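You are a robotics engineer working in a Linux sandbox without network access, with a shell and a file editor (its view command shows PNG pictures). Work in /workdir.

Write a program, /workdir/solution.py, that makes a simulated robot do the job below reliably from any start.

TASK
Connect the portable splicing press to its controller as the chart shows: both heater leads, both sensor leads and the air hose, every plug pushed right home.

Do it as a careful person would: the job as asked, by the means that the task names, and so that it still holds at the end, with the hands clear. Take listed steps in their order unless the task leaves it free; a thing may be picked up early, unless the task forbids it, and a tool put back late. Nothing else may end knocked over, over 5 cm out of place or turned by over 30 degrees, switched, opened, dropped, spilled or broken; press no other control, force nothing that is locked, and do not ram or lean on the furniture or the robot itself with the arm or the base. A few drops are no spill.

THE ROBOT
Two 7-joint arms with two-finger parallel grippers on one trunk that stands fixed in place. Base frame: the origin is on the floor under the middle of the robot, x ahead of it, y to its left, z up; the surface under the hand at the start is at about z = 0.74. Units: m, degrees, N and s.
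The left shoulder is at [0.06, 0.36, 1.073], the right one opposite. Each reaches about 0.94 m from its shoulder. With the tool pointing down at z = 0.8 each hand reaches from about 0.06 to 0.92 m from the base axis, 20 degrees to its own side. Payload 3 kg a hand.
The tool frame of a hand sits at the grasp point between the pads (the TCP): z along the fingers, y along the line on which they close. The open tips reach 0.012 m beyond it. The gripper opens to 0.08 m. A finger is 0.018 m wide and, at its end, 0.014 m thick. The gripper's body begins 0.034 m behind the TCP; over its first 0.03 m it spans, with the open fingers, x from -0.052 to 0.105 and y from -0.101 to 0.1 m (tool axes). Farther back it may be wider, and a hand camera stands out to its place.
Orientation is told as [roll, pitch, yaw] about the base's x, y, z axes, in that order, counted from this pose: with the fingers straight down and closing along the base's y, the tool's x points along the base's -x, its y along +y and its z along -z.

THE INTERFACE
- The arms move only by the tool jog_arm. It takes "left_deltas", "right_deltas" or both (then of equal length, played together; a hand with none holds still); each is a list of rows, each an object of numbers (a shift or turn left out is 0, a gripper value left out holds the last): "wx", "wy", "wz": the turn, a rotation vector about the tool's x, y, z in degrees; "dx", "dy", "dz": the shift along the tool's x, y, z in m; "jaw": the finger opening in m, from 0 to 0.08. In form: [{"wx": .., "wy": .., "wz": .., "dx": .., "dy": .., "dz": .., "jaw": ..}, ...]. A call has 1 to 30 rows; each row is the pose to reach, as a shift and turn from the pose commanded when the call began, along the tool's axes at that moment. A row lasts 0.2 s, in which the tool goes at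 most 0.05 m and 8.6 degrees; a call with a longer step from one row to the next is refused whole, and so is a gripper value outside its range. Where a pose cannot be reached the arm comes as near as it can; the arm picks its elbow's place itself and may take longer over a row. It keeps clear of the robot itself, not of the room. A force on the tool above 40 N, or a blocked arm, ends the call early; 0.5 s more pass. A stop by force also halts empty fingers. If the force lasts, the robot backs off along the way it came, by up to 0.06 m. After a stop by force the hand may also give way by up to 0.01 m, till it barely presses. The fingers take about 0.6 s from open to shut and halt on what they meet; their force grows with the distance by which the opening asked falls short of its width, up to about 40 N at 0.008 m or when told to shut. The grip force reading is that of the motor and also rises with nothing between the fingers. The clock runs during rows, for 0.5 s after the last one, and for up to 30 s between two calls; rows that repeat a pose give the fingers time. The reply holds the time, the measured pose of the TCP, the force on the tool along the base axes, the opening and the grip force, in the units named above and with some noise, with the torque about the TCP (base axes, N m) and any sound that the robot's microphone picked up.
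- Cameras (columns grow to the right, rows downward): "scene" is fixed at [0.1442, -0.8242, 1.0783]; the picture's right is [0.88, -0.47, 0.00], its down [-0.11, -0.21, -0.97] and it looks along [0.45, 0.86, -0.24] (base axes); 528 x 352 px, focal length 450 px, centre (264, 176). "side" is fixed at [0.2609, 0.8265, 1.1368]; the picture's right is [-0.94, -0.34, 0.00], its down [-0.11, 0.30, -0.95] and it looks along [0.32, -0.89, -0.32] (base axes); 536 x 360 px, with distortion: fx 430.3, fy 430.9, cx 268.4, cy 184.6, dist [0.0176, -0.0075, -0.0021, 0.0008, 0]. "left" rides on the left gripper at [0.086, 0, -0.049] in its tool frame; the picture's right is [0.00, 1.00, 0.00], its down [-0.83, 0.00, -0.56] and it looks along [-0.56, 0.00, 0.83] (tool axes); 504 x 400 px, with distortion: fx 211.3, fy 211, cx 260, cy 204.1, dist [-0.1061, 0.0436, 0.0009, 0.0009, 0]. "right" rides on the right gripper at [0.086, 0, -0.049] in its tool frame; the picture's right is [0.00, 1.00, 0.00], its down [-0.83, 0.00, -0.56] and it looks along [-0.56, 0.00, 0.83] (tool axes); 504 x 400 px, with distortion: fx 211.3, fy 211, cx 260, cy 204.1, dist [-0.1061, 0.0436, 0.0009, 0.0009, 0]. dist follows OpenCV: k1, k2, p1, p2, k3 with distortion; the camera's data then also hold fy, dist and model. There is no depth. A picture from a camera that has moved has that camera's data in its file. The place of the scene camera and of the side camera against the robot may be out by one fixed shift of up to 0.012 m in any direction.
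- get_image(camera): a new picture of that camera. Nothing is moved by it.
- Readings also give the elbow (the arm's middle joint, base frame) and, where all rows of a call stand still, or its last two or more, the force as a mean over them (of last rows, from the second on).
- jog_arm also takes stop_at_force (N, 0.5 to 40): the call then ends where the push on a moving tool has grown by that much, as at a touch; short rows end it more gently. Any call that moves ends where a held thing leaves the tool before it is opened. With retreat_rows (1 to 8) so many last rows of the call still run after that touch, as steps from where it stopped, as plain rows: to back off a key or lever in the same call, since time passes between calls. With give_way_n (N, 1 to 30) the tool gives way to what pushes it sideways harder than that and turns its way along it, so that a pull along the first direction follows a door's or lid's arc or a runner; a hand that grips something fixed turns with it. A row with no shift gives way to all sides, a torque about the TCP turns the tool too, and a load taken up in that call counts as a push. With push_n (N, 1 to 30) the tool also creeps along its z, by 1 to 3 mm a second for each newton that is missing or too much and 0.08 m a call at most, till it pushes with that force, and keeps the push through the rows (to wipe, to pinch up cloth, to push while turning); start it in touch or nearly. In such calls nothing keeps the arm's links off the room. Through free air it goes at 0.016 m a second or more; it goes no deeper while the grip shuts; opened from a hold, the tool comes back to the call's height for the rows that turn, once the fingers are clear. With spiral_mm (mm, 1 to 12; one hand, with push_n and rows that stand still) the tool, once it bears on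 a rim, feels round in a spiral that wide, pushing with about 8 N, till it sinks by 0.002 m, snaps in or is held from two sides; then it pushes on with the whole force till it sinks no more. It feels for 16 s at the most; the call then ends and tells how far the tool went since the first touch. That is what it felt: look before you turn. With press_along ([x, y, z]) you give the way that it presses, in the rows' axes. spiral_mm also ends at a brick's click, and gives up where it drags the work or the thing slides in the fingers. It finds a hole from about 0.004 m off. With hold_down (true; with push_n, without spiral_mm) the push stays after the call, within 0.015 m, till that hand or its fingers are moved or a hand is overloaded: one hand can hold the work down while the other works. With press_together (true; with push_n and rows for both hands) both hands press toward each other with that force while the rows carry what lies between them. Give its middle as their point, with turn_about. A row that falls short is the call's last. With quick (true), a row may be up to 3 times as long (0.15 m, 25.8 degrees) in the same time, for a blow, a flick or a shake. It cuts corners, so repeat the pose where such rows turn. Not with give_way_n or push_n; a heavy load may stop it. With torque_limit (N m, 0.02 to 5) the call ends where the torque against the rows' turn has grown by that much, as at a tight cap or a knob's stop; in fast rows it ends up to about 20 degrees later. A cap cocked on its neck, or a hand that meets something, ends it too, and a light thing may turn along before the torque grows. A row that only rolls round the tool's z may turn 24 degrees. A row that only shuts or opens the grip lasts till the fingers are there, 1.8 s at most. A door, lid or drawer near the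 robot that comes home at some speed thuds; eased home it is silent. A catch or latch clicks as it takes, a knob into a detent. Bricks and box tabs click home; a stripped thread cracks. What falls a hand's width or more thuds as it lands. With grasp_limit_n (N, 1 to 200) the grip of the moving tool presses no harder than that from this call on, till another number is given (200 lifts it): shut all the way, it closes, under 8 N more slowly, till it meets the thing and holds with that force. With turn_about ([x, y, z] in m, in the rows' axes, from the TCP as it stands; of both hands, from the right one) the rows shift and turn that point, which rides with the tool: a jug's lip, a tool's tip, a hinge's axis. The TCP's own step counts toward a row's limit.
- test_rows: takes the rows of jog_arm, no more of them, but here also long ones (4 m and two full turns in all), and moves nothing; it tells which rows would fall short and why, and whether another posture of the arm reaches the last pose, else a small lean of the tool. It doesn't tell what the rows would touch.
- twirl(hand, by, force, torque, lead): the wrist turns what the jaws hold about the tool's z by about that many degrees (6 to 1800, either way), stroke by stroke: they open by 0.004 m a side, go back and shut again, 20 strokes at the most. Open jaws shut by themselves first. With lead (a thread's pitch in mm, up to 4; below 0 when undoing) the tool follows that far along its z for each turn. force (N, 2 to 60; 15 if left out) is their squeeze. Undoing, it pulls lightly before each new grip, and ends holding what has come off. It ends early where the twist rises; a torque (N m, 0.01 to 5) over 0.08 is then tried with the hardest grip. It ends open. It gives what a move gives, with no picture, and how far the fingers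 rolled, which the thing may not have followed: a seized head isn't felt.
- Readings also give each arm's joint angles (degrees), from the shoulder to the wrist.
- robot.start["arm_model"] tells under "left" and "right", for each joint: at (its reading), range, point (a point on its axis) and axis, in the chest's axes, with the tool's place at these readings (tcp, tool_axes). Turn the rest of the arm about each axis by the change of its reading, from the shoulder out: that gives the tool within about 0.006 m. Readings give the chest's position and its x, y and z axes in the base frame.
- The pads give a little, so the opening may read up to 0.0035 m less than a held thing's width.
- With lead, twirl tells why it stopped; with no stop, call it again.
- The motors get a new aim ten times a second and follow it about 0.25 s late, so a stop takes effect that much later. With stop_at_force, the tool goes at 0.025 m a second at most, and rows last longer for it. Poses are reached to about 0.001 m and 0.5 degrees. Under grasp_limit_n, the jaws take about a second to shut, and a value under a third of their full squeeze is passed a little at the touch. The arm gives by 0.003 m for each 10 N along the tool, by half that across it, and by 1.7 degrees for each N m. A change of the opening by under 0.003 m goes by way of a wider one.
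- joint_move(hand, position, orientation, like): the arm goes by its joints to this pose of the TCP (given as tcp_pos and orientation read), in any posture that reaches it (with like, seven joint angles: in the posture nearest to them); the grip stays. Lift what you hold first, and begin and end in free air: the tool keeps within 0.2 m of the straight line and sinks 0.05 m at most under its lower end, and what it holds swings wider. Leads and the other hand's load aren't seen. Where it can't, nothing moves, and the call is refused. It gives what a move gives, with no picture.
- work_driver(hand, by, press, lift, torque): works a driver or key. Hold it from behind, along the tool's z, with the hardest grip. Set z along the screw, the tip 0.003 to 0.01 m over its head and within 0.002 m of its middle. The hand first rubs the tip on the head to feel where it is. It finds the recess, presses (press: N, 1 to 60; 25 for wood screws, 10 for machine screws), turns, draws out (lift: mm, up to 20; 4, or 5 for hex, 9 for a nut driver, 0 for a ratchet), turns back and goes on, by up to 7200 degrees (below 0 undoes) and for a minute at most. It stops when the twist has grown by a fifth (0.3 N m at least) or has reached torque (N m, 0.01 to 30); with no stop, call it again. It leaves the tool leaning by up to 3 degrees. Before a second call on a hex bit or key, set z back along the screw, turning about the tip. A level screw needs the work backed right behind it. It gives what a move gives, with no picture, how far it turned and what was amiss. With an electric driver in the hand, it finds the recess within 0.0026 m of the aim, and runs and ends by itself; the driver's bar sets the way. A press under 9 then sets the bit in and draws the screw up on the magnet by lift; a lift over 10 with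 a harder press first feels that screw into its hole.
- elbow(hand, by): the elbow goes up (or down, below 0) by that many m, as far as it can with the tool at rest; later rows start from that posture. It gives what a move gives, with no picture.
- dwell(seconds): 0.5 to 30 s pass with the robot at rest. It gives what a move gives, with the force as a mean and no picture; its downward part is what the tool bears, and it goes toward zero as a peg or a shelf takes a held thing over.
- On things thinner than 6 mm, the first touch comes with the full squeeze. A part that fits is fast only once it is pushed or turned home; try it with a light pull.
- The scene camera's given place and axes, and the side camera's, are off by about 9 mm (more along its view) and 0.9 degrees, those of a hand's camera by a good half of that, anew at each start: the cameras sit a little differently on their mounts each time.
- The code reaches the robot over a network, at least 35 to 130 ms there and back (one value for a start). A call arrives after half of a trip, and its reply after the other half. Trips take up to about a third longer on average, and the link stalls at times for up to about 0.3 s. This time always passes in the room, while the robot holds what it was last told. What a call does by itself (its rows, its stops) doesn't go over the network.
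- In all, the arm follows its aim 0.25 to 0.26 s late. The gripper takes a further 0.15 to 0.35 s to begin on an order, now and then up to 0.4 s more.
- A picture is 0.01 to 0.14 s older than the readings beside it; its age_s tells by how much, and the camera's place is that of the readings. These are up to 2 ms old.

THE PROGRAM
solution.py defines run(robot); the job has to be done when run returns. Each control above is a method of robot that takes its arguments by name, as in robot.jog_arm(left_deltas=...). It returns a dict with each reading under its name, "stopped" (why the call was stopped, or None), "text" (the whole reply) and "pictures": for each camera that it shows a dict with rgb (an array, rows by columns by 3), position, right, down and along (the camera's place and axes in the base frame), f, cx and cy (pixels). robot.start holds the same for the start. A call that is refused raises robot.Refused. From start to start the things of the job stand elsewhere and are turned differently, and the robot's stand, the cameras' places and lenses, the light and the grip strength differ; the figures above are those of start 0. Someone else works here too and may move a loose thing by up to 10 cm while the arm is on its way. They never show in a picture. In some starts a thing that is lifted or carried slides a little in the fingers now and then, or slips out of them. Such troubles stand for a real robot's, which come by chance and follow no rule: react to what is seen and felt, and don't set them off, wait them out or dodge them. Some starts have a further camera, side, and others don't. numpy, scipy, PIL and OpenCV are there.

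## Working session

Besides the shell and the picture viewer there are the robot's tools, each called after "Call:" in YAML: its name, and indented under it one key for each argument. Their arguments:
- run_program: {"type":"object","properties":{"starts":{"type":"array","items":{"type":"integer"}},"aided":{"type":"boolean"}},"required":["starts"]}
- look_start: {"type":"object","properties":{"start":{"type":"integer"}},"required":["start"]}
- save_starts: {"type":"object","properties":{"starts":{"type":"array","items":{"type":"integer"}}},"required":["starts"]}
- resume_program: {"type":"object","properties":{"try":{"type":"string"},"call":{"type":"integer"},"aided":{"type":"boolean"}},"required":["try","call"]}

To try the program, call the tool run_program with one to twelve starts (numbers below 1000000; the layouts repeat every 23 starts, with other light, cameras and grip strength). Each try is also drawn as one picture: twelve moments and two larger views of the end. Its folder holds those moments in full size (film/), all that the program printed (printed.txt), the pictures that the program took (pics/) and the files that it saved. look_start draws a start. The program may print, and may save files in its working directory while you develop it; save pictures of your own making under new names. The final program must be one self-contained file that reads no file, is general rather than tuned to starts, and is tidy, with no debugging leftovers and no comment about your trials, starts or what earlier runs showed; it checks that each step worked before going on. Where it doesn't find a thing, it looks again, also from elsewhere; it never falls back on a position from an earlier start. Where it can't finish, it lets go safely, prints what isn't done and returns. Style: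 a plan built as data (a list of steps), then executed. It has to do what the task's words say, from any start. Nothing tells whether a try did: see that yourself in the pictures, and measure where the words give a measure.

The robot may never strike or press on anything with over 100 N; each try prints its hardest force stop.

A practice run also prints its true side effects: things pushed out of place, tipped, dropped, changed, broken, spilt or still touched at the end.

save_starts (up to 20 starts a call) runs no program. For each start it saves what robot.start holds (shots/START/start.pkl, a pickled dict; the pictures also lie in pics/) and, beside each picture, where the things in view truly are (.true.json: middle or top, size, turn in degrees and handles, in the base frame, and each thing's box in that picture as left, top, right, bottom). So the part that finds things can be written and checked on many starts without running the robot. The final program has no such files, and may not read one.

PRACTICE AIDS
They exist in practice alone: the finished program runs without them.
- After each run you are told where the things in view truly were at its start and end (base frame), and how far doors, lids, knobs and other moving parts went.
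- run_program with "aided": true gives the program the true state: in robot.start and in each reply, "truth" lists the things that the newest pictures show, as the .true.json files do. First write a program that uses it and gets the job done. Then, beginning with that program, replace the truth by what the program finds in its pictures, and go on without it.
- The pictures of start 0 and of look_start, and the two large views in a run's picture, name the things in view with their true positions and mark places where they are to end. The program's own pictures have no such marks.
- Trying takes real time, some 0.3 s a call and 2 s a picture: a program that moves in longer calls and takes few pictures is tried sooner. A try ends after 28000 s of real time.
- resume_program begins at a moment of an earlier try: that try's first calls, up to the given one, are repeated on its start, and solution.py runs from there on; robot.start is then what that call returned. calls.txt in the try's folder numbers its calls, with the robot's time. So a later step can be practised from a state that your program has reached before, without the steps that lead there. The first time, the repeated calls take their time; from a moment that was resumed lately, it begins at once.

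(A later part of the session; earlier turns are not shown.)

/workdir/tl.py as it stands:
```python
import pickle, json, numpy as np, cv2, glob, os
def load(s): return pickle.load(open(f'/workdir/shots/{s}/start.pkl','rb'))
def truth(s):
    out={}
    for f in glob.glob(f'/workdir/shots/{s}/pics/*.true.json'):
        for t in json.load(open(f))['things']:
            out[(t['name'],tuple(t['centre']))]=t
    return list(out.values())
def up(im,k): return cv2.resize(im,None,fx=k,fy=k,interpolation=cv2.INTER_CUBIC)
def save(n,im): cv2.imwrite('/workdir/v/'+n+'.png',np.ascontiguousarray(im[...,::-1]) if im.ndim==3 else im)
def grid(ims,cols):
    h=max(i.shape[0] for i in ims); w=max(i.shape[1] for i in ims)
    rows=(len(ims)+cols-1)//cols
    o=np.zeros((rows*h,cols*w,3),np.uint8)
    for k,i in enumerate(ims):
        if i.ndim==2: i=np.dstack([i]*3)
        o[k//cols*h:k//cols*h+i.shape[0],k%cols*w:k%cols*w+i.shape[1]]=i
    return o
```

View /workdir/v/a.png

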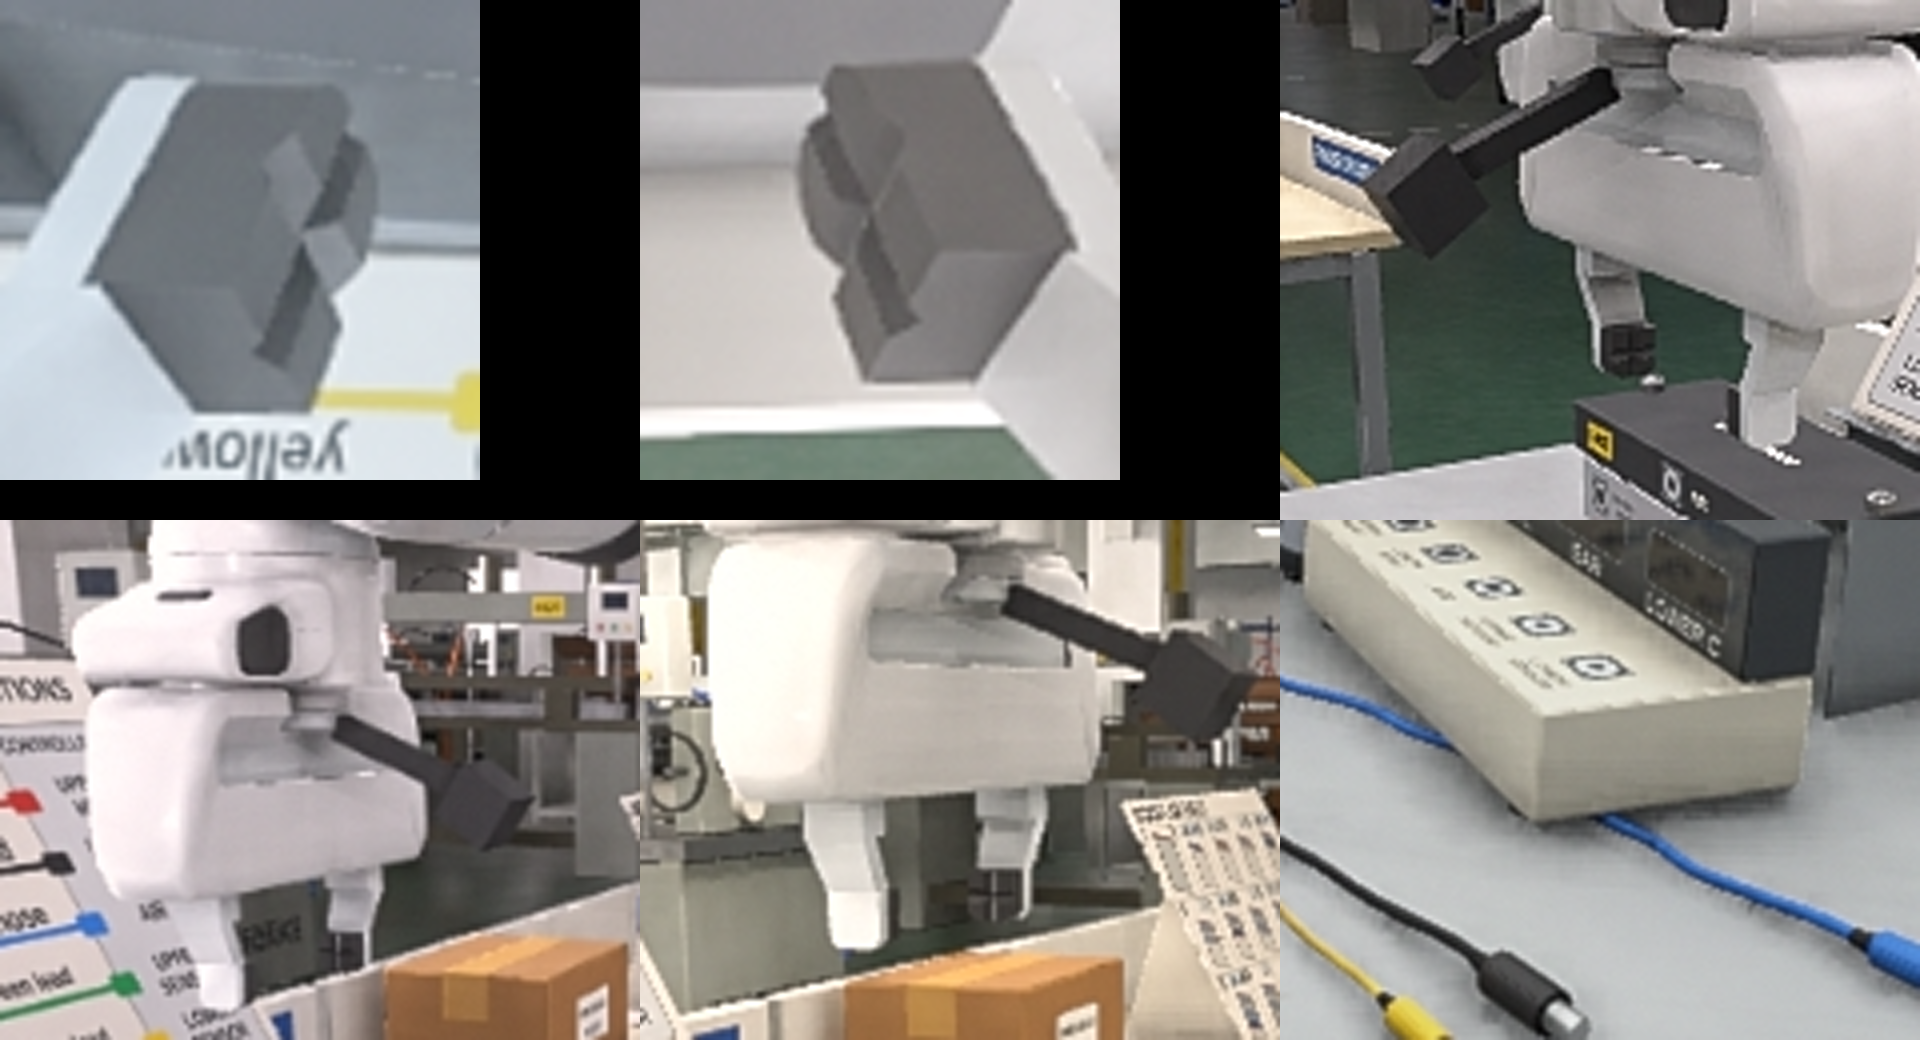

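```bash
cd /workdir; mkdir -p src; cat > src/base.py <<'E'
import time, pickle
import numpy as np, cv2
from scipy.spatial.transform import Rotation as Rot
R0=np.diag([-1.,1.,-1.])
def rv(v): return Rot.from_rotvec(np.asarray(v,float),degrees=True).as_matrix()
def vr(R): return Rot.from_matrix(R).as_rotvec(degrees=True)
def from_rpy(o): return Rot.from_euler('xyz',o,degrees=True).as_matrix()@R0
def to_rpy(R): return Rot.from_matrix(R@R0).as_euler('xyz',degrees=True)
def unit(v): v=np.asarray(v,float); return v/np.linalg.norm(v)
def frame(z,x):
    z=unit(z); x=unit(np.asarray(x,float)-np.dot(x,z)*z); return np.column_stack([x,np.cross(z,x),z])
class Kin:
    def __init__(s,start,side):
        m=start['arm_model'][side]; o=np.array(start['chest position'])
        s.at=np.array(m['at']); s.lo,s.hi=np.array(m['range']).T
        s.pt=np.array(m['point'])+o; s.ax=np.array([unit(a) for a in m['axis']])
        s.p=np.array(m['tcp'])+o; s.R=Rot.from_matrix(np.array(m['tool_axes']).T).as_matrix()
    def fk(s,q):
        Rs=Rot.from_rotvec(s.ax*np.radians(np.asarray(q)-s.at)[:,None]).as_matrix()
        R=np.eye(3); t=np.zeros(3); P=np.empty((7,3)); A=np.empty((7,3))
        for i in range(7):
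            P[i]=R@s.pt[i]+t; A[i]=R@s.ax[i]
            t=t+R@(s.pt[i]-Rs[i]@s.pt[i]); R=R@Rs[i]
        return R@s.p+t,R@s.R,P,A
    def ik(s,p,R,q,margin=3,it=100,center=0.0):
        q=np.array(q,float); mid=(s.lo+s.hi)/2; half=(s.hi-s.lo)/2
        for k in range(it):
            a,B,P,A=s.fk(q)
            e=np.r_[p-a,0.3*np.radians(vr(R@B.T))]
            if np.linalg.norm(e)<2e-4 and (center==0 or k>it*0.7): break
            J=np.vstack([np.cross(A,a-P).T,0.3*A.T])
            u=(q-mid)/half
            w=np.ones(7)
            for _ in range(2):
                Jw=J*w; Ji=Jw.T@np.linalg.inv(Jw@Jw.T+1e-4*np.eye(6))
                dq=w*(Ji@e)
                if center and k<it*0.7: dq+=w*((np.eye(7)-Ji@Jw)@(-center*u**7))
                n=q+np.degrees(dq); w=np.where((n>s.hi-margin)&(dq>0)&(q>s.hi-margin-1)|(n<s.lo+margin)&(dq<0)&(q<s.lo+margin+1),0,w)
            dq=np.degrees(dq); dq*=min(1,15/max(1e-9,abs(dq).max()))
            q=np.clip(q+dq,s.lo+margin,s.hi-margin)
        return q,np.linalg.norm(e)
class Bot:
    def __init__(s,robot):
        s.r=robot; s.last=robot.start; s.n=0; s.log=[]
        s.kin={h:Kin(robot.start,h) for h in('left','right')} if 'arm_model' in robot.start else None
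    def pose(s,h): return np.array(s.last[h+'_tcp_pos']),from_rpy(s.last[h+'_orientation'])
    def q(s,h): return np.array(s.last[h+'_joint angles'])
    def call(s,name,**k):
        t=time.time(); r=getattr(s.r,name)(**k)
        if 'left_tcp_pos' in r: s.last=r
        s.dt=time.time()-t
        return r
    def say(s,tag,h):
        r=s.last
        print(tag,'t',r['time'],'dt %.1f'%s.dt,r[h+'_tcp_pos'],r[h+'_orientation'],'F',r[h+'_ft_force'],'w',r[h+'_gripper_width'],'q',r[h+'_joint angles'],'stop',r['stopped'],list(r.get('pictures',{})))
    def rows(s,h,p,R,jaw=None,step=0.045,turn=8):
        a,A=s.pose(h); d=A.T@(np.asarray(p)-a); w=vr(A.T@R)
        n=int(max(1,np.ceil(np.linalg.norm(d)/step),np.ceil(np.linalg.norm(w)/turn)))
        out=[]
        for i in range(1,n+1):
            r=dict(zip(('dx','dy','dz','wx','wy','wz'),map(float,np.r_[d,w]*i/n)))
            if jaw is not None: r['jaw']=jaw
            out.append(r)
        return out
    def move(s,h,p,R=None,jaw=None,step=0.045,turn=8,**k):
        if R is None: R=s.pose(h)[1]
        while True:
            rows=s.rows(h,p,R,jaw,step,turn)
            r=s.call('jog_arm',**{h+'_deltas':rows[:30]},**k)
            if len(rows)<=30 or r['stopped']: return r
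    def jm(s,h,p,R,like=None):
        k={} if like is None else {'like':[float(x) for x in like]}
        return s.call('joint_move',hand=h,position=[float(x) for x in p],orientation=[float(x) for x in to_rpy(R)],**k)
    def snap(s,cam,tag):
        t=time.time(); r=s.r.get_image(camera=cam)
        s.log.append((tag,cam,r['pictures'][cam],{k:v for k,v in s.last.items() if k!='pictures'}))
        return r
    def dump(s): pickle.dump(s.log,open('log.pkl','wb'))
CAM_T=np.array([0.086,0,-0.049]); CAM_R=frame([-0.5624,0,0.8269],[0,1,0])
def look_pose(eye,at,down):
    z=unit(np.asarray(at,float)-eye); y=unit(np.asarray(down,float)-np.dot(down,z)*z)
    R=np.column_stack([np.cross(y,z),y,z])@CAM_R.T
    return np.asarray(eye)-R@CAM_T,R
E
cat > src/e1.py <<'E'
def run(robot):
    b=Bot(robot)
    try:
        r=b.move('right',[0.55,-0.3,0.95],from_rpy([0,0,0])); b.say('m',"right"); print(r['text']); print(r.keys())
        t=time.time(); r=b.snap('right','a'); print(time.time()-t, r.keys(), r['text'])
        for i,(p,o) in enumerate([([0.62,-0.42,0.80],[0,0,0]),([0.56,-0.21,0.80],[0,0,0]),([0.62,-0.30,0.80],[0,0,0]),([0.66,-0.18,0.93],[0,0,0]),([0.72,-0.18,0.93],[0,20,0])]):
            b.move('right',p,from_rpy(o)); b.say('m','right'); b.snap('right','r%d'%i)
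        b.move('right',[0.55,-0.25,1.0],from_rpy([0,0,0]))
        b.move('left',[0.55,0.19,1.0])
        for i,(p,o) in enumerate([([0.58,0.17,0.88],[0,-10,0]),([0.6,0.24,0.85],[0,-10,0]),([0.6,0.1,0.85],[0,-10,0])]):
            b.move('left',p,from_rpy(o)); b.say('m','left'); b.snap('left','l%d'%i)
        b.move('left',[0.5,0.12,1.0],from_rpy([0,0,0]))
        b.move('right',[0.5,-0.12,1.05],from_rpy([30,0,90])); b.say('m','right'); b.snap('right','hand')
        b.move('left',[0.5,0.12,1.0],from_rpy([0,0,0]),jaw=0.0); b.say('m','left'); b.snap('right','hand2');b.snap('left','shut')
    finally:
        b.dump()
E
cat src/base.py src/e1.py > solution.py
```

```text
(no output)
```

Call:
run_program:
  starts: [0]
  aided: true

```text
start 0: the program ran to its end; ended at 22 s after 26 calls; force stops 0; side effects: none; picture: runs/003_start0/film.png
truly, at the start (base frame, m): red heater lead middle [0.647, 0.095, 0.749]; red heater plug middle [0.655, 0.388, 0.75], turned 7.0 degrees; red heater plug middle [0.579, -0.192, 0.75], turned 163.0 degrees; black heater lead middle [0.499, 0.056, 0.745]; black heater plug middle [0.488, 0.353, 0.75], turned 2.0 degrees; black heater plug middle [0.508, -0.24, 0.75], turned -173.0 degrees; blue air hose middle [0.618, -0.013, 0.744]; blue air plug middle [0.602, 0.276, 0.748], turned -8.0 degrees; blue air plug middle [0.633, -0.302, 0.748], turned -6.0 degrees; green sensor lead middle [0.501, -0.137, 0.743]; green sensor plug middle [0.445, 0.151, 0.747], turned 11.0 degrees; green sensor plug middle [0.557, -0.425, 0.747], turned -169.0 degrees; yellow sensor lead middle [0.588, -0.138, 0.743]; yellow sensor plug middle [0.536, 0.151, 0.747], turned 10.0 degrees; yellow sensor plug middle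 [0.638, -0.426, 0.747], turned -170.0 degrees; portable splicing press middle [0.74, 0.147, 0.824], turned -100.0 degrees
truly, at the end (base frame, m): red heater lead middle [0.647, 0.095, 0.749]; red heater plug middle [0.655, 0.388, 0.75], turned 7.0 degrees; red heater plug middle [0.579, -0.192, 0.75], turned 163.0 degrees; black heater lead middle [0.499, 0.056, 0.745]; black heater plug middle [0.488, 0.353, 0.75], turned 2.0 degrees; black heater plug middle [0.508, -0.24, 0.75], turned -173.0 degrees; blue air hose middle [0.618, -0.013, 0.744]; blue air plug middle [0.602, 0.276, 0.748], turned -8.0 degrees; blue air plug middle [0.633, -0.302, 0.748], turned -6.0 degrees; green sensor lead middle [0.501, -0.137, 0.743]; green sensor plug middle [0.445, 0.151, 0.747], turned 11.0 degrees; green sensor plug middle [0.557, -0.425, 0.747], turned -169.0 degrees; yellow sensor lead middle [0.588, -0.138, 0.743]; yellow sensor plug middle [0.536, 0.151, 0.747], turned 10.0 degrees; yellow sensor plug middle [0.638, -0.426, 0.747], turned -170.0 degrees; portable splicing press middle [0.74, 0.147, 0.824], turned -100.0 degrees
8, -0.9, 58.2, 16.8]
left_elbow: [0.2035, 0.3224, 1.3645]
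right_tcp_pos: [0.549, -0.2995, 0.9506]
right_orientation: [0.1, 0.1, 0.0]
right_ft_force: [-0.7, 0.5, 0.8]
right_moment: [-0.03, -0.01, -0.03]
right_gripper_width: 0.0801
right_grip_force: 0.0
right_joint angles: [4.3, 0.8, 2.7, 137.2, 0.1, 42.1, 6.9]
right_elbow: [0.147, -0.3493, 1.3868]
right joints allow a turn about the tool's z of: [110.0, -210.0]
chest position: [0.0, 0.0001, 1.0732]
chest axes: [[1.0, 0.0, 0.0002], [0.0, 1.0, -0.0001], [-0.0002, 0.0001, 1.0]]
dict_keys(['stopped', 'text', 'time', 'left_tcp_pos', 'left_orientation', 'left_ft_force', 'left_moment', 'left_gripper_width', 'left_grip_force', 'left_joint angles', 'left_elbow', 'right_tcp_pos', 'right_orientation', 'right_ft_force', 'right_moment', 'right_gripper_width', 'right_grip_force', 'right_joint angles', 'right_elbow', "right joints allow a turn about the tool's z of", 'chest position', 'chest axes', 'truth', 'pictures'])
1.1911826133728027 dict_keys(['stopped', 'text', 'taken', 'truth', 'pictures']) taken
m t 3.2 dt 1.2 [0.6211, -0.4202, 0.7997] [0.1, 0.1, 0.0] F [0.0, 0.5, 0.5] w 0.0801 q [-4.9, 29.2, -1.2, 123.2, 1.4, 27.8, -7.2] stop None []
m t 4.8 dt 1.1 [0.5592, -0.2109, 0.7984] [-0.3, -0.1, -0.2] F [-0.3, 0.0, -0.1] w 0.0801 q [16.1, 24.5, 0.5, 132.3, -1.4, 23.1, 18.0] stop None []
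m t 6.0 dt 0.9 [0.6217, -0.2994, 0.8002] [0.4, 0.0, 0.2] F [-0.5, 0.2, -0.7] w 0.0801 q [5.7, 29.1, 0.4, 123.3, 0.5, 27.6, 5.4] stop None []
m t 7.7 dt 1.4 [0.6595, -0.1786, 0.9317] [-0.2, 0.0, 0.0] F [-0.2, 0.3, -0.6] w 0.0801 q [15.0, 22.5, 2.0, 109.3, -1.3, 48.2, 17.7] stop None []
m t 9.1 dt 1.2 [0.7191, -0.1795, 0.9288] [0.0, 19.9, 0.2] F [-0.2, -0.4, -0.6] w 0.0801 q [12.0, 45.9, 3.0, 68.2, 2.6, 85.2, 13.6] stop None []
m t 13.2 dt 1.3 [0.5796, 0.1689, 0.8805] [0.0, -9.7, 0.1] F [0.6, 0.2, -0.1] w 0.0799 q [16.5, 15.4, 3.5, 133.0, -10.9, 22.8, 29.6] stop None []
m t 14.2 dt 0.7 [0.6003, 0.2402, 0.8487] [-0.1, -9.8, -0.1] F [0.4, -0.5, -0.1] w 0.0799 q [9.3, 19.8, 2.6, 133.1, -9.0, 17.7, 19.9] stop None []
m t 15.6 dt 0.9 [0.6002, 0.1011, 0.8507] [0.0, -10.2, 0.2] F [-0.2, 0.2, 0.5] w 0.0799 q [24.0, 25.0, 1.5, 123.2, -12.9, 23.1, 37.1] stop None []
m t 20.2 dt 2.5 [0.4981, -0.1201, 1.0512] [29.8, -0.2, 90.2] F [-0.6, -0.1, 0.0] w 0.0801 q [16.0, 9.6, 8.4, 107.3, 10.6, 90.6, -68.1] stop None []
m t 21.6 dt 1.0 [0.5011, 0.1204, 1.0008] [0.1, 0.0, 0.2] F [-0.1, -0.2, -0.4] w 0.0 q [21.4, -2.7, 7.1, 132.9, 0.3, 49.8, 28.5] stop None []
```

```bash
cd /workdir; ls -R runs | head -60; cat runs/003_start0/calls.txt | cut -c1-200 | head; head -20 runs/003_start0/printed.txt | cut -c1-200
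python3 -c "
from tl import *
L=pickle.load(open('runs/003_start0/log.pkl','rb'))
save('a',grid([up(l[2]['rgb'][::-1,::-1],1.3) for l in L],3))
"
```

```text
runs:
003_start0

runs/003_start0:
calls.txt
film
film.png
log.pkl
pics
printed.txt
solution.py

runs/003_start0/film:
00_0s.png
01_0s.png
02_6s.png
03_6s.png
04_6s.png
05_12s.png
06_12s.png
07_17s.png
08_17s.png
09_17s.png
10_22s.png
11_22s.png

runs/003_start0/pics:
000_left.json
000_left.png
000_right.json
000_right.png
000_scene.json
000_scene.png
000_side.json
000_side.png
002_right.json
002_right.png
004_right.json
004_right.png
006_right.json
006_right.png
009_right.json
009_right.png
011_right.json
011_right.png
013_right.json
013_right.png
018_left.json
018_left.png
020_left.json
020_left.png
022_left.json
022_left.png
026_right.json
026_right.png
028_right.json
028_right.png
029_left.json
029_left.png
1 1.6 s jog_arm
2 1.6 s get_image
3 3.2 s jog_arm
4 3.2 s get_image
5 4.8 s jog_arm
6 4.9 s get_image
7 6.0 s jog_arm
8 6.1 s get_image
9 7.7 s jog_arm
10 7.7 s get_image
m t 1.6 dt 1.4 [0.549, -0.2995, 0.9506] [0.1, 0.1, 0.0] F [-0.7, 0.5, 0.8] w 0.0801 q [4.3, 0.8, 2.7, 137.2, 0.1, 42.1, 6.9] stop None []
time: 1.6
left_tcp_pos: [0.6399, 0.1918, 1.0263]
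left_orientation: [0.0, 0.0, 0.0]
left_ft_force: [0.4, -0.4, -0.5]
left_moment: [0.02, -0.02, 0.03]
left_gripper_width: 0.0799
left_grip_force: 0.1
left_joint angles: [12.8, 12.0, 3.6, 109.8, -0.9, 58.2, 16.8]
left_elbow: [0.2035, 0.3224, 1.3645]
right_tcp_pos: [0.549, -0.2995, 0.9506]
right_orientation: [0.1, 0.1, 0.0]
right_ft_force: [-0.7, 0.5, 0.8]
right_moment: [-0.03, -0.01, -0.03]
right_gripper_width: 0.0801
right_grip_force: 0.0
right_joint angles: [4.3, 0.8, 2.7, 137.2, 0.1, 42.1, 6.9]
right_elbow: [0.147, -0.3493, 1.3868]
right joints allow a turn about the tool's z of: [110.0, -210.0]
chest position: [0.0, 0.0001, 1.0732]
```

View /workdir/v/a.png

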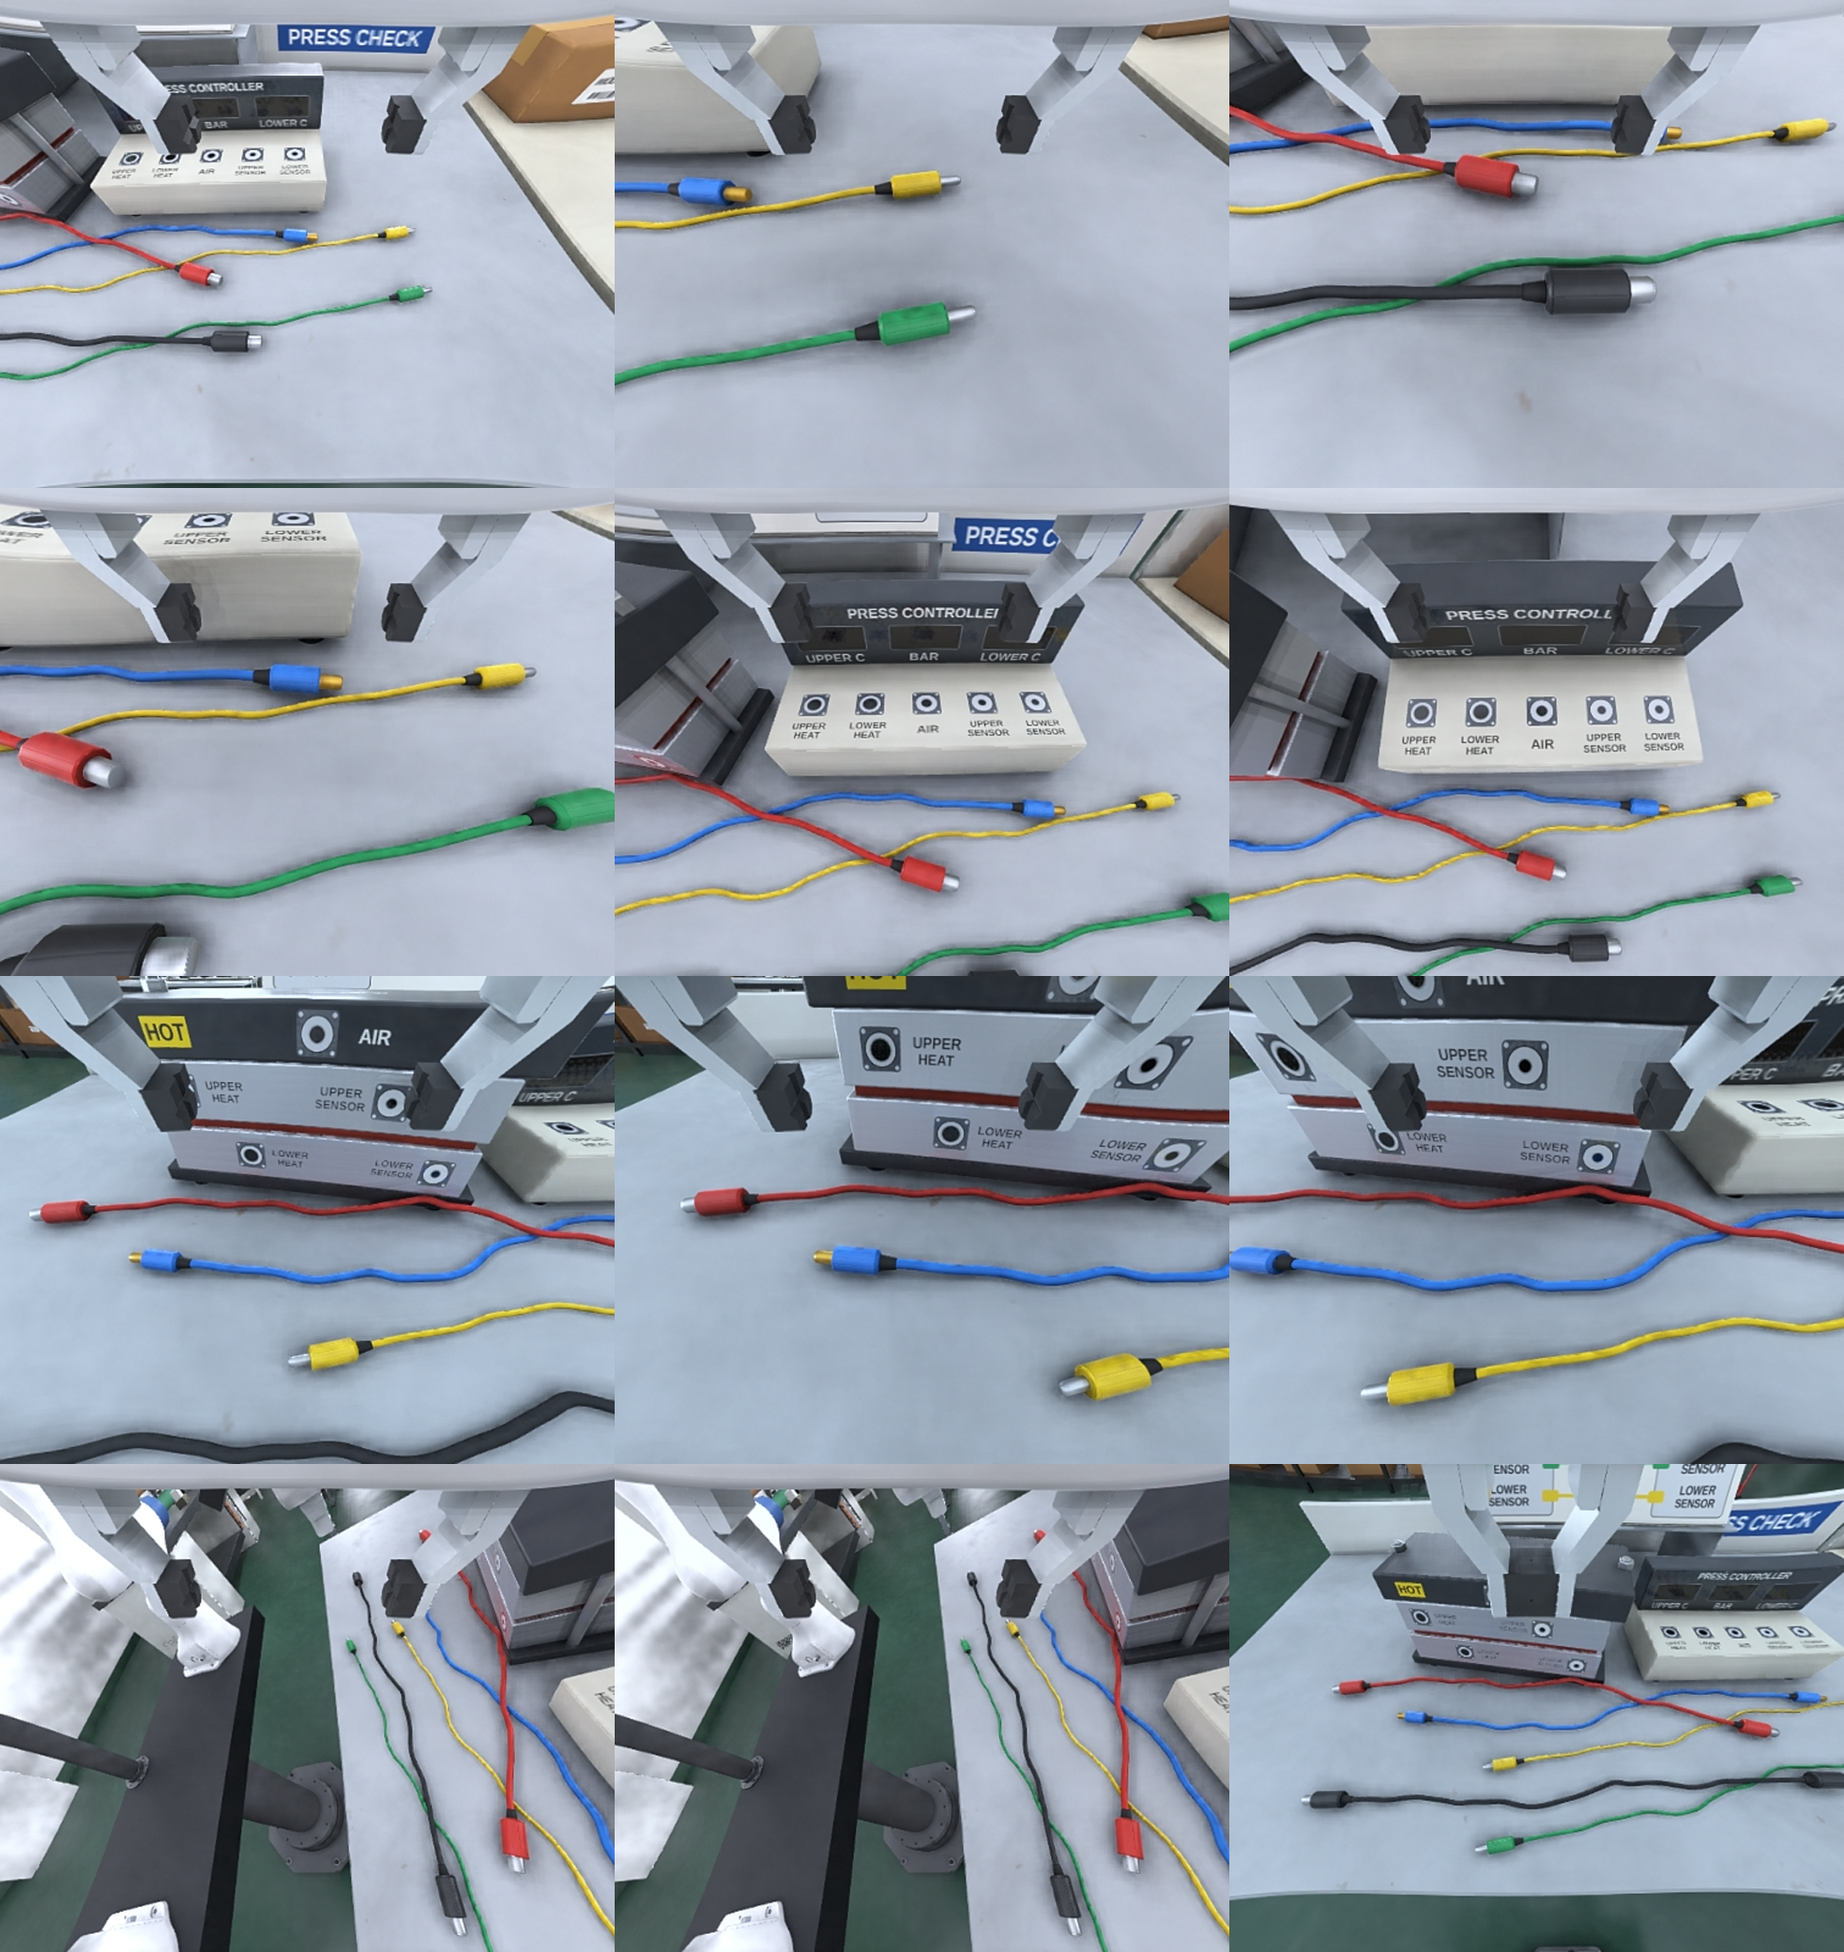

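```bash
cd /workdir; cat >> tl.py <<'E'
class Cam:
    def __init__(s,p):
        s.rgb=p['rgb']; s.o=np.array(p['position'],float)
        from scipy.spatial.transform import Rotation as Rot
        s.R=Rot.from_matrix(np.column_stack([p['right'],p['down'],p['along']])).as_matrix()
        s.K=np.array([[p['f'],0,p['cx']],[0,p.get('fy',p['f']),p['cy']],[0,0,1.]]); s.d=np.array(p.get('dist',np.zeros(5)),float)
    def proj(s,P):
        c=(np.asarray(P,float)-s.o)@s.R; x=c[...,0]/c[...,2]; y=c[...,1]/c[...,2]; r=x*x+y*y
        k1,k2,p1,p2,k3=s.d; g=1+r*(k1+r*(k2+r*k3))
        return np.stack([s.K[0,0]*(x*g+2*p1*x*y+p2*(r+2*x*x))+s.K[0,2],s.K[1,1]*(y*g+p1*(r+2*y*y)+2*p2*x*y)+s.K[1,2]],-1)
    def ray(s,uv):
        n=cv2.undistortPointsIter(np.asarray(uv,float).reshape(-1,1,2),s.K,s.d,None,None,(3,30,1e-9)).reshape(-1,2)
        v=np.c_[n,np.ones(len(n))]@s.R.T
        return v/np.linalg.norm(v,axis=1,keepdims=True)
    def ortho(s,o,u,v,w,h,res):
        a,b=np.meshgrid((np.arange(w)-(w-1)/2)*res,(np.arange(h)-(h-1)/2)*res)
        m=s.proj(np.array(o)+a[...,None]*np.array(u)+b[...,None]*np.array(v)).astype(np.float32)
        return cv2.remap(s.rgb,m[...,0],m[...,1],cv2.INTER_CUBIC)
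def ruler(im,step):
    im=im.copy(); h,w=im.shape[:2]
    for k in range(-100,100):
        x=int(round((w-1)/2+k*step)); y=int(round((h-1)/2+k*step))
        L=20 if k%5==0 else 8
        cv2.line(im,(x,0),(x,L),(255,0,255)); cv2.line(im,(0,y),(L,y),(255,0,255))
    return im
E
python3 -c "
from tl import *
L=pickle.load(open('runs/003_start0/log.pkl','rb'))
C={l[0]:Cam(l[2]) for l in L}
ims=[]
for c,p,yaw in [('r0',[0.557,-0.425,0.747],11),('r1',[0.508,-0.24,0.75],7),('r2',[0.633,-0.302,0.748],-6),('r1',[0.579,-0.192,0.75],-17)]:
    a=np.radians(yaw); u=np.array([np.sin(a),-np.cos(a),0]); v=np.array([-np.cos(a),-np.sin(a),0])
    ims.append(ruler(C[c].ortho(p,u,v,800,400,1e-4),20))
for c,p in [('r4',[0.73,-0.18,0.80])]:
    ims.append(ruler(C[c].ortho(p,[0,-1,0],[-1,0,0],800,400,4e-4),25))
a=np.radians(-10); n=np.array([np.cos(a),np.sin(a),0]); u=np.array([np.sin(a),-np.cos(a),0])
ims.append(ruler(C['l0'].ortho(np.array([0.74,0.147,0.824])-0.055*n,u,[0,0,-1],800,400,5e-4),20))
save('a',grid(ims,2))
"
```

```text
(no output)
```

View /workdir/v/a.png

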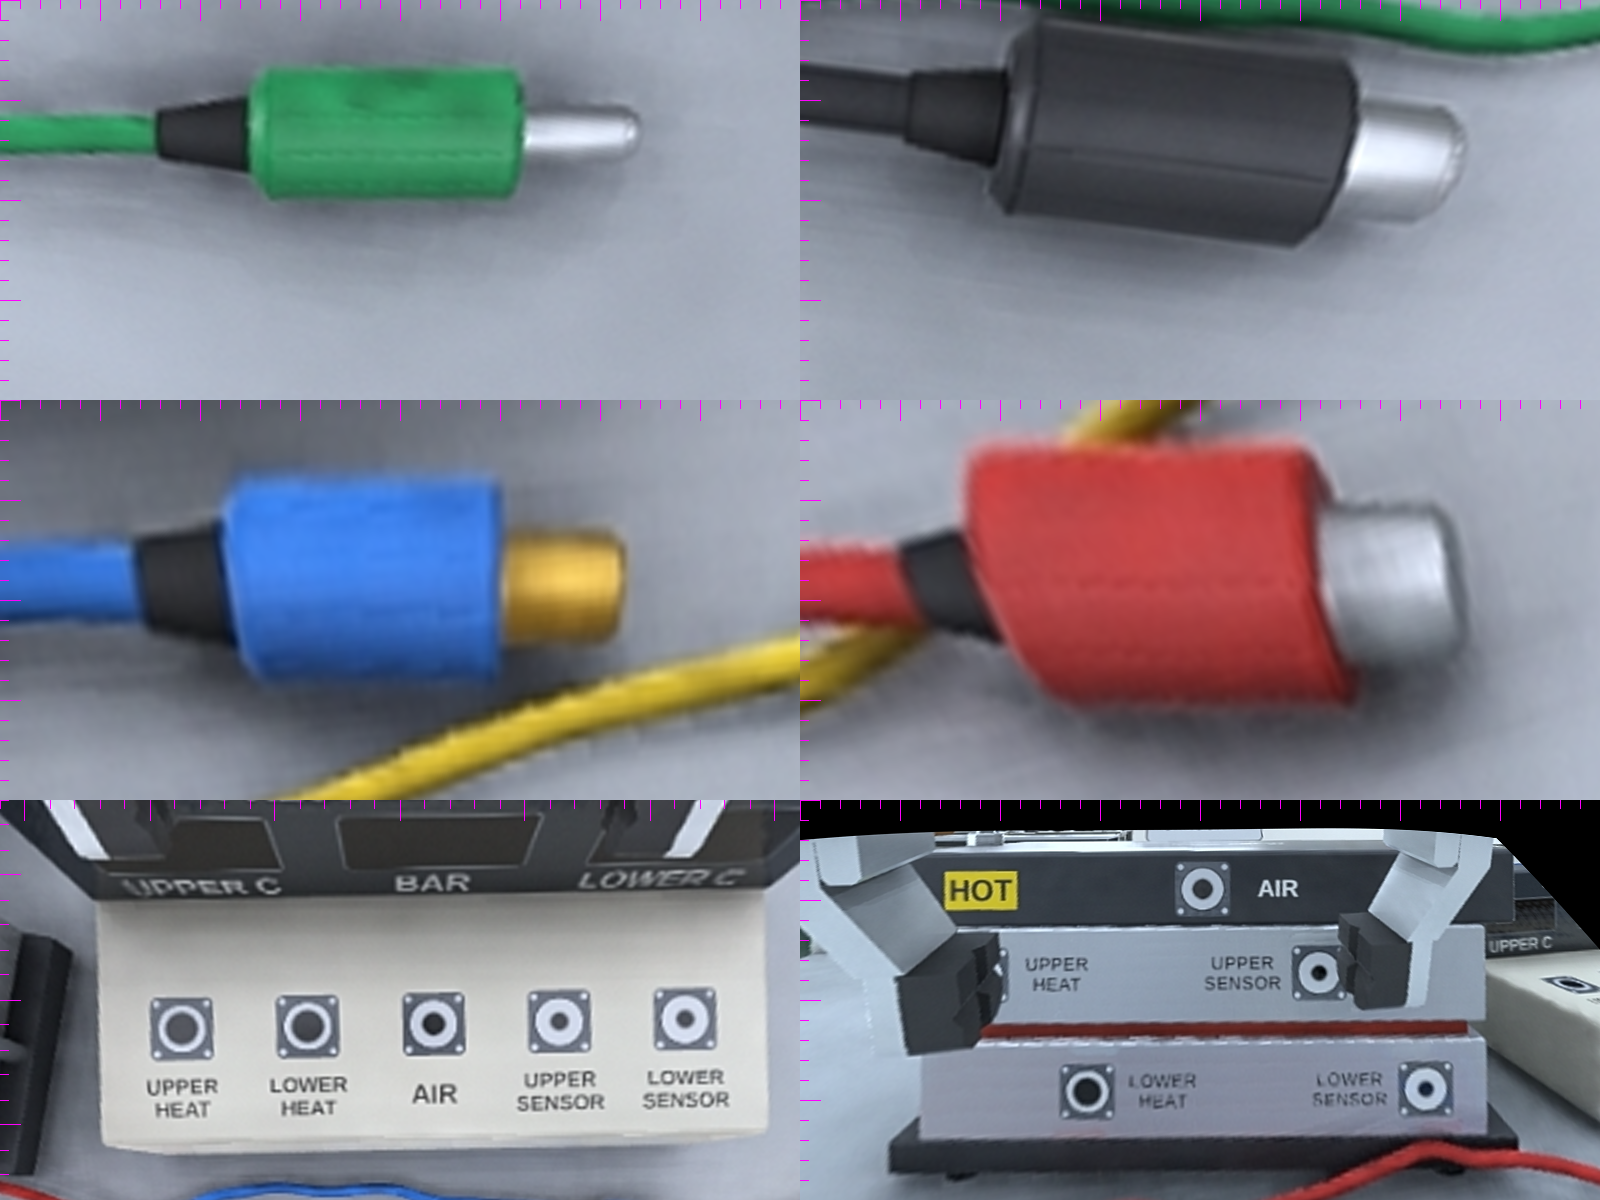

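```bash
cd /workdir; cat > ikt.py <<'E'
import sys; sys.path.insert(0,'src')
from base import *
from tl import load
d=load(0); K={h:Kin(d,h) for h in('left','right')}
def grasp(pin,up,th,side):
    pin=unit(pin); up=unit(up); t=np.radians(th)
    z=pin*np.sin(t)-up*np.cos(t); return frame(z,side*(pin*np.cos(t)+up*np.sin(t)))
def best(h,p,R):
    k=K[h]; out=[]
    for q7 in(-160,-70,16,100):
        q0=k.at.copy(); q0[6]=q7
        q,e=k.ik(np.array(p),R,q0,center=0.3,it=120)
        m=np.minimum(q-k.lo,k.hi-q).min()
        if e<1e-3: out.append((m,q,k.fk(q)[2][3]))
    if not out: return 'none'
    m,q,el=max(out,key=lambda o:o[0]); return 'm%3d %s elbow %s'%(m,np.round(q).astype(int),el.round(2))
for name,h,ps,pin,up in [('pickL','left',[(0.4,0.3,.752),(0.6,0.1,.752),(0.75,0.45,.752)],(0,1,0),(0,0,1)),
   ('pickR','right',[(0.4,-0.3,.752),(0.6,-0.1,.752),(0.8,-0.4,.752)],(0,-1,0),(0,0,1)),
   ('press','left',[(0.61,0.05,.785),(0.61,0.3,.785),(0.79,0.0,.785),(0.79,0.35,.845)],(1,0,0),(0,0,1)),
   ('ctrl','right',[(0.66,0.06,.82),(0.66,-0.3,.82),(0.84,0.0,.82),(0.84,-0.3,.82)],(0,0,-1),(1,0,0))]:
    for side,th in[(-1,22),(1,35),(1,45),(1,55)]:
        for p in ps:
            u=up if name!='ctrl' else (-1,0,0)
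            print(name,side,th,p,best(h,p,grasp(pin,u,th,side)))
E
python3 ikt.py
cat > src/e2.py <<'E'
def grasp(pin,up,th,side):
    pin=unit(pin); up=unit(up); t=np.radians(th)
    z=pin*np.sin(t)-up*np.cos(t); return frame(z,side*(pin*np.cos(t)+up*np.sin(t)))
def run(robot):
    b=Bot(robot); h='right'
    try:
        b.move(h,[0.62,-0.42,0.9],jaw=0.03)
        def probe(R,tag,z0=0.785):
            b.move(h,[0.62,-0.42,z0],R)
            b.move(h,[0.62,-0.42,0.74],R,stop_at_force=2.5,step=0.003)
            r=b.call('dwell',seconds=0.5); print(tag,r['right_tcp_pos'],r['right_orientation'],r['right_ft_force'],r['right_moment'],r['right_joint angles'])
            b.move(h,[0.62,-0.42,z0+0.03],R)
        for th in (0,10,20,25,30,35,45):
            probe(grasp((1,0,0),(0,0,1),th,-1),'A%d'%th,0.785 if th<40 else 0.8)
        b.move(h,[0.62,-0.42,0.9],from_rpy([0,0,0]))
        for th in (30,40,45,50,55,60,65,70):
            probe(grasp((-1,0,0),(0,0,1),th,1),'B%d'%th,0.785 if th<60 else 0.8)
        b.move(h,[0.55,-0.3,1.0],from_rpy([0,0,0]))
        b.move('left',[0.55,0.2,1.05],from_rpy([0,0,0]))
        p,R=look_pose(np.array([0.55,-0.12,1.09]),[0.55,0.2,1.09],[0,0,1])
        b.move(h,p,R); b.say('m',h); b.snap(h,'hand')
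    finally:
        b.dump()
E
cat src/base.py src/e2.py > solution.py
```

```text
pickL -1 22 (0.4, 0.3, 0.752) m 22 [ 99  54 -57 152  69  31  69] elbow [0.08 0.07 1.22]
pickL -1 22 (0.6, 0.1, 0.752) m 23 [ 85  75 -63 101  54  60  93] elbow [0.16 0.05 1.12]
pickL -1 22 (0.75, 0.45, 0.752) m 29 [ 36  69 -49  88  35  43  74] elbow [0.35 0.23 1.14]
pickL 1 35 (0.4, 0.3, 0.752) m 25 [  9  22   9 149 -63  42 -12] elbow [0.25 0.32 1.34]
pickL 1 35 (0.6, 0.1, 0.752) m 50 [ 34  48  -1  95 -33  62 -35] elbow [0.3  0.2  1.22]
pickL 1 35 (0.75, 0.45, 0.752) m 44 [  3  55  -5  86 -43  49 -58] elbow [0.37 0.35 1.19]
pickL 1 45 (0.4, 0.3, 0.752) m 29 [ 12  26  12 145 -62  54  -9] elbow [0.26 0.3  1.32]
pickL 1 45 (0.6, 0.1, 0.752) m 46 [ 37  53  -1  88 -36  73 -33] elbow [0.3  0.18 1.2 ]
pickL 1 45 (0.75, 0.45, 0.752) m 41 [  0  57   3  82 -58  60 -49] elbow [0.37 0.36 1.18]
pickL 1 55 (0.4, 0.3, 0.752) m 33 [ 15  31  13 140 -61  65  -6] elbow [0.28 0.28 1.3 ]
pickL 1 55 (0.6, 0.1, 0.752) m 40 [ 39  59  -2  80 -39  84 -32] elbow [0.3  0.16 1.17]
pickL 1 55 (0.75, 0.45, 0.752) m 38 [  4  60   0  79 -63  67 -45] elbow [0.37 0.34 1.16]
pickR -1 22 (0.4, -0.3, 0.752) m 23 [-75 -63 120 151  77  40  66] elbow [ 0.05 -0.05  1.18]
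pickR -1 22 (0.6, -0.1, 0.752) m 23 [ 85  75 -63 101  54  60  93] elbow [ 0.16 -0.05  1.12]
pickR -1 22 (0.8, -0.4, 0.752) m 24 [ 32  74 -47  71  30  52  83] elbow [ 0.36 -0.24  1.1 ]
pickR 1 35 (0.4, -0.3, 0.752) m 26 [-17  27  34 148 -72  52  -8] elbow [ 0.27 -0.38  1.32]
pickR 1 35 (0.6, -0.1, 0.752) m 50 [ 24  49  10  95 -41  65 -30] elbow [ 0.32 -0.23  1.22]
pickR 1 35 (0.8, -0.4, 0.752) m 34 [  5  64  -1  67 -40  59 -61] elbow [ 0.38 -0.34  1.14]
pickR 1 45 (0.4, -0.3, 0.752) m 30 [-15  32  37 144 -72  66  -4] elbow [ 0.29 -0.37  1.31]
pickR 1 45 (0.6, -0.1, 0.752) m 45 [ 27  54  11  88 -45  77 -28] elbow [ 0.32 -0.21  1.2 ]
pickR 1 45 (0.8, -0.4, 0.752) m 31 [  7  68  -2  63 -48  66 -57] elbow [ 0.38 -0.32  1.12]
pickR 1 55 (0.4, -0.3, 0.752) m 34 [-12  38  38 139 -72  79  -1] elbow [ 0.31 -0.36  1.28]
pickR 1 55 (0.6, -0.1, 0.752) m 39 [ 31  59  10  80 -48  88 -28] elbow [ 0.32 -0.19  1.16]
pickR 1 55 (0.8, -0.4, 0.752) m 26 [ 10  72  -2  57 -55  74 -54] elbow [ 0.38 -0.31  1.09]
press -1 22 (0.61, 0.05, 0.785) m 41 [ 66  45 -31 117  41   8   6] elbow [0.21 0.13 1.25]
press -1 22 (0.61, 0.3, 0.785) m 28 [ 22  33  -5 127  76  -4 -58] elbow [0.29 0.28 1.29]
press -1 22 (0.79, 0.0, 0.785) m 35 [ 30  63  -5  68 -12  30  39] elbow [0.34 0.2  1.14]
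press -1 22 (0.79, 0.35, 0.845) m 53 [ 23  45 -23  99  38  21 -24] elbow [0.33 0.28 1.24]
press 1 35 (0.61, 0.05, 0.785) m 48 [ 26  38   1 112 -98  15 -60] elbow [0.29 0.25 1.27]
press 1 35 (0.61, 0.3, 0.785) m 32 [ -47   44   45  127 -131   25  -71] elbow [0.28 0.51 1.26]
press 1 35 (0.79, 0.0, 0.785) m 37 [  24   62    1   73  -51   20 -110] elbow [0.35 0.23 1.15]
press 1 35 (0.79, 0.35, 0.845) m 40 [ -23   46   20   99  -73    7 -122] elbow [0.33 0.44 1.24]
press 1 45 (0.61, 0.05, 0.785) m 46 [  41   39  -12  112 -118   18  -33] elbow [0.27 0.2  1.27]
press 1 45 (0.61, 0.3, 0.785) m 15 [ -59   54   57  131 -149   39  -68] elbow [0.27 0.57 1.22]
press 1 45 (0.79, 0.0, 0.785) m 36 [ 24  62   2  72 -80  18 -83] elbow [0.35 0.23 1.15]
press 1 45 (0.79, 0.35, 0.845) m 41 [ -29   50   28   94 -119    9  -83] elbow [0.33 0.47 1.22]
press 1 55 (0.61, 0.05, 0.785) m 36 [  47   39  -15  114 -128   28  -19] elbow [0.25 0.18 1.27]
press 1 55 (0.61, 0.3, 0.785) none
press 1 55 (0.79, 0.0, 0.785) m 35 [ 33  63 -12  71 -98  16 -56] elbow [0.34 0.2  1.14]
press 1 55 (0.79, 0.35, 0.845) m 18 [ -50   64   55   99 -146   26  -79] elbow [0.31 0.55 1.17]
ctrl -1 22 (0.66, 0.06, 0.82) m 47 [  50   47  -12   98 -117   39  -29] elbow [ 0.26 -0.15  1.23]
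ctrl -1 22 (0.66, -0.3, 0.82) none
ctrl -1 22 (0.84, 0.0, 0.82) m 29 [  37   69  -20   59 -106   19  -44] elbow [ 0.34 -0.19  1.11]
ctrl -1 22 (0.84, -0.3, 0.82) none
ctrl 1 35 (0.66, 0.06, 0.82) m 26 [ 87  72 -52 104  32  -7  43] elbow [ 0.14 -0.05  1.12]
ctrl 1 35 (0.66, -0.3, 0.82) m  5 [ -71   78   68  129 -158   50   94] elbow [ 0.23 -0.63  1.11]
ctrl 1 35 (0.84, 0.0, 0.82) m 24 [ 47  74 -40  67 -30   2  80] elbow [ 0.32 -0.16  1.1 ]
ctrl 1 35 (0.84, -0.3, 0.82) m 22 [ 47  72 -50  80 141  15 -91] elbow [ 0.32 -0.17  1.12]
ctrl 1 45 (0.66, 0.06, 0.82) m 31 [ 75  58 -45 104 -17  -1  74] elbow [ 0.19 -0.09  1.19]
ctrl 1 45 (0.66, -0.3, 0.82) m 23 [ 76  65 -62 123 141  30 -84] elbow [ 0.2  -0.08  1.17]
ctrl 1 45 (0.84, 0.0, 0.82) m 31 [ 33  67 -14  63 -40  14  68] elbow [ 0.34 -0.2   1.12]
ctrl 1 45 (0.84, -0.3, 0.82) m 19 [ 13  56 -18  91 -37 -14  49] elbow [ 0.36 -0.31  1.19]
ctrl 1 55 (0.66, 0.06, 0.82) m 41 [ 61  49 -29 101 -21   8  66] elbow [ 0.23 -0.13  1.22]
ctrl 1 55 (0.66, -0.3, 0.82) m 45 [ 57  45 -44 118 119  13 -85] elbow [ 0.25 -0.17  1.25]
ctrl 1 55 (0.84, 0.0, 0.82) m 31 [ 29  67  -6  60 -25  24  49] elbow [ 0.35 -0.21  1.12]
ctrl 1 55 (0.84, -0.3, 0.82) m 41 [ 27  57 -22  87  57   8 -34] elbow [ 0.35 -0.25  1.18]
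```

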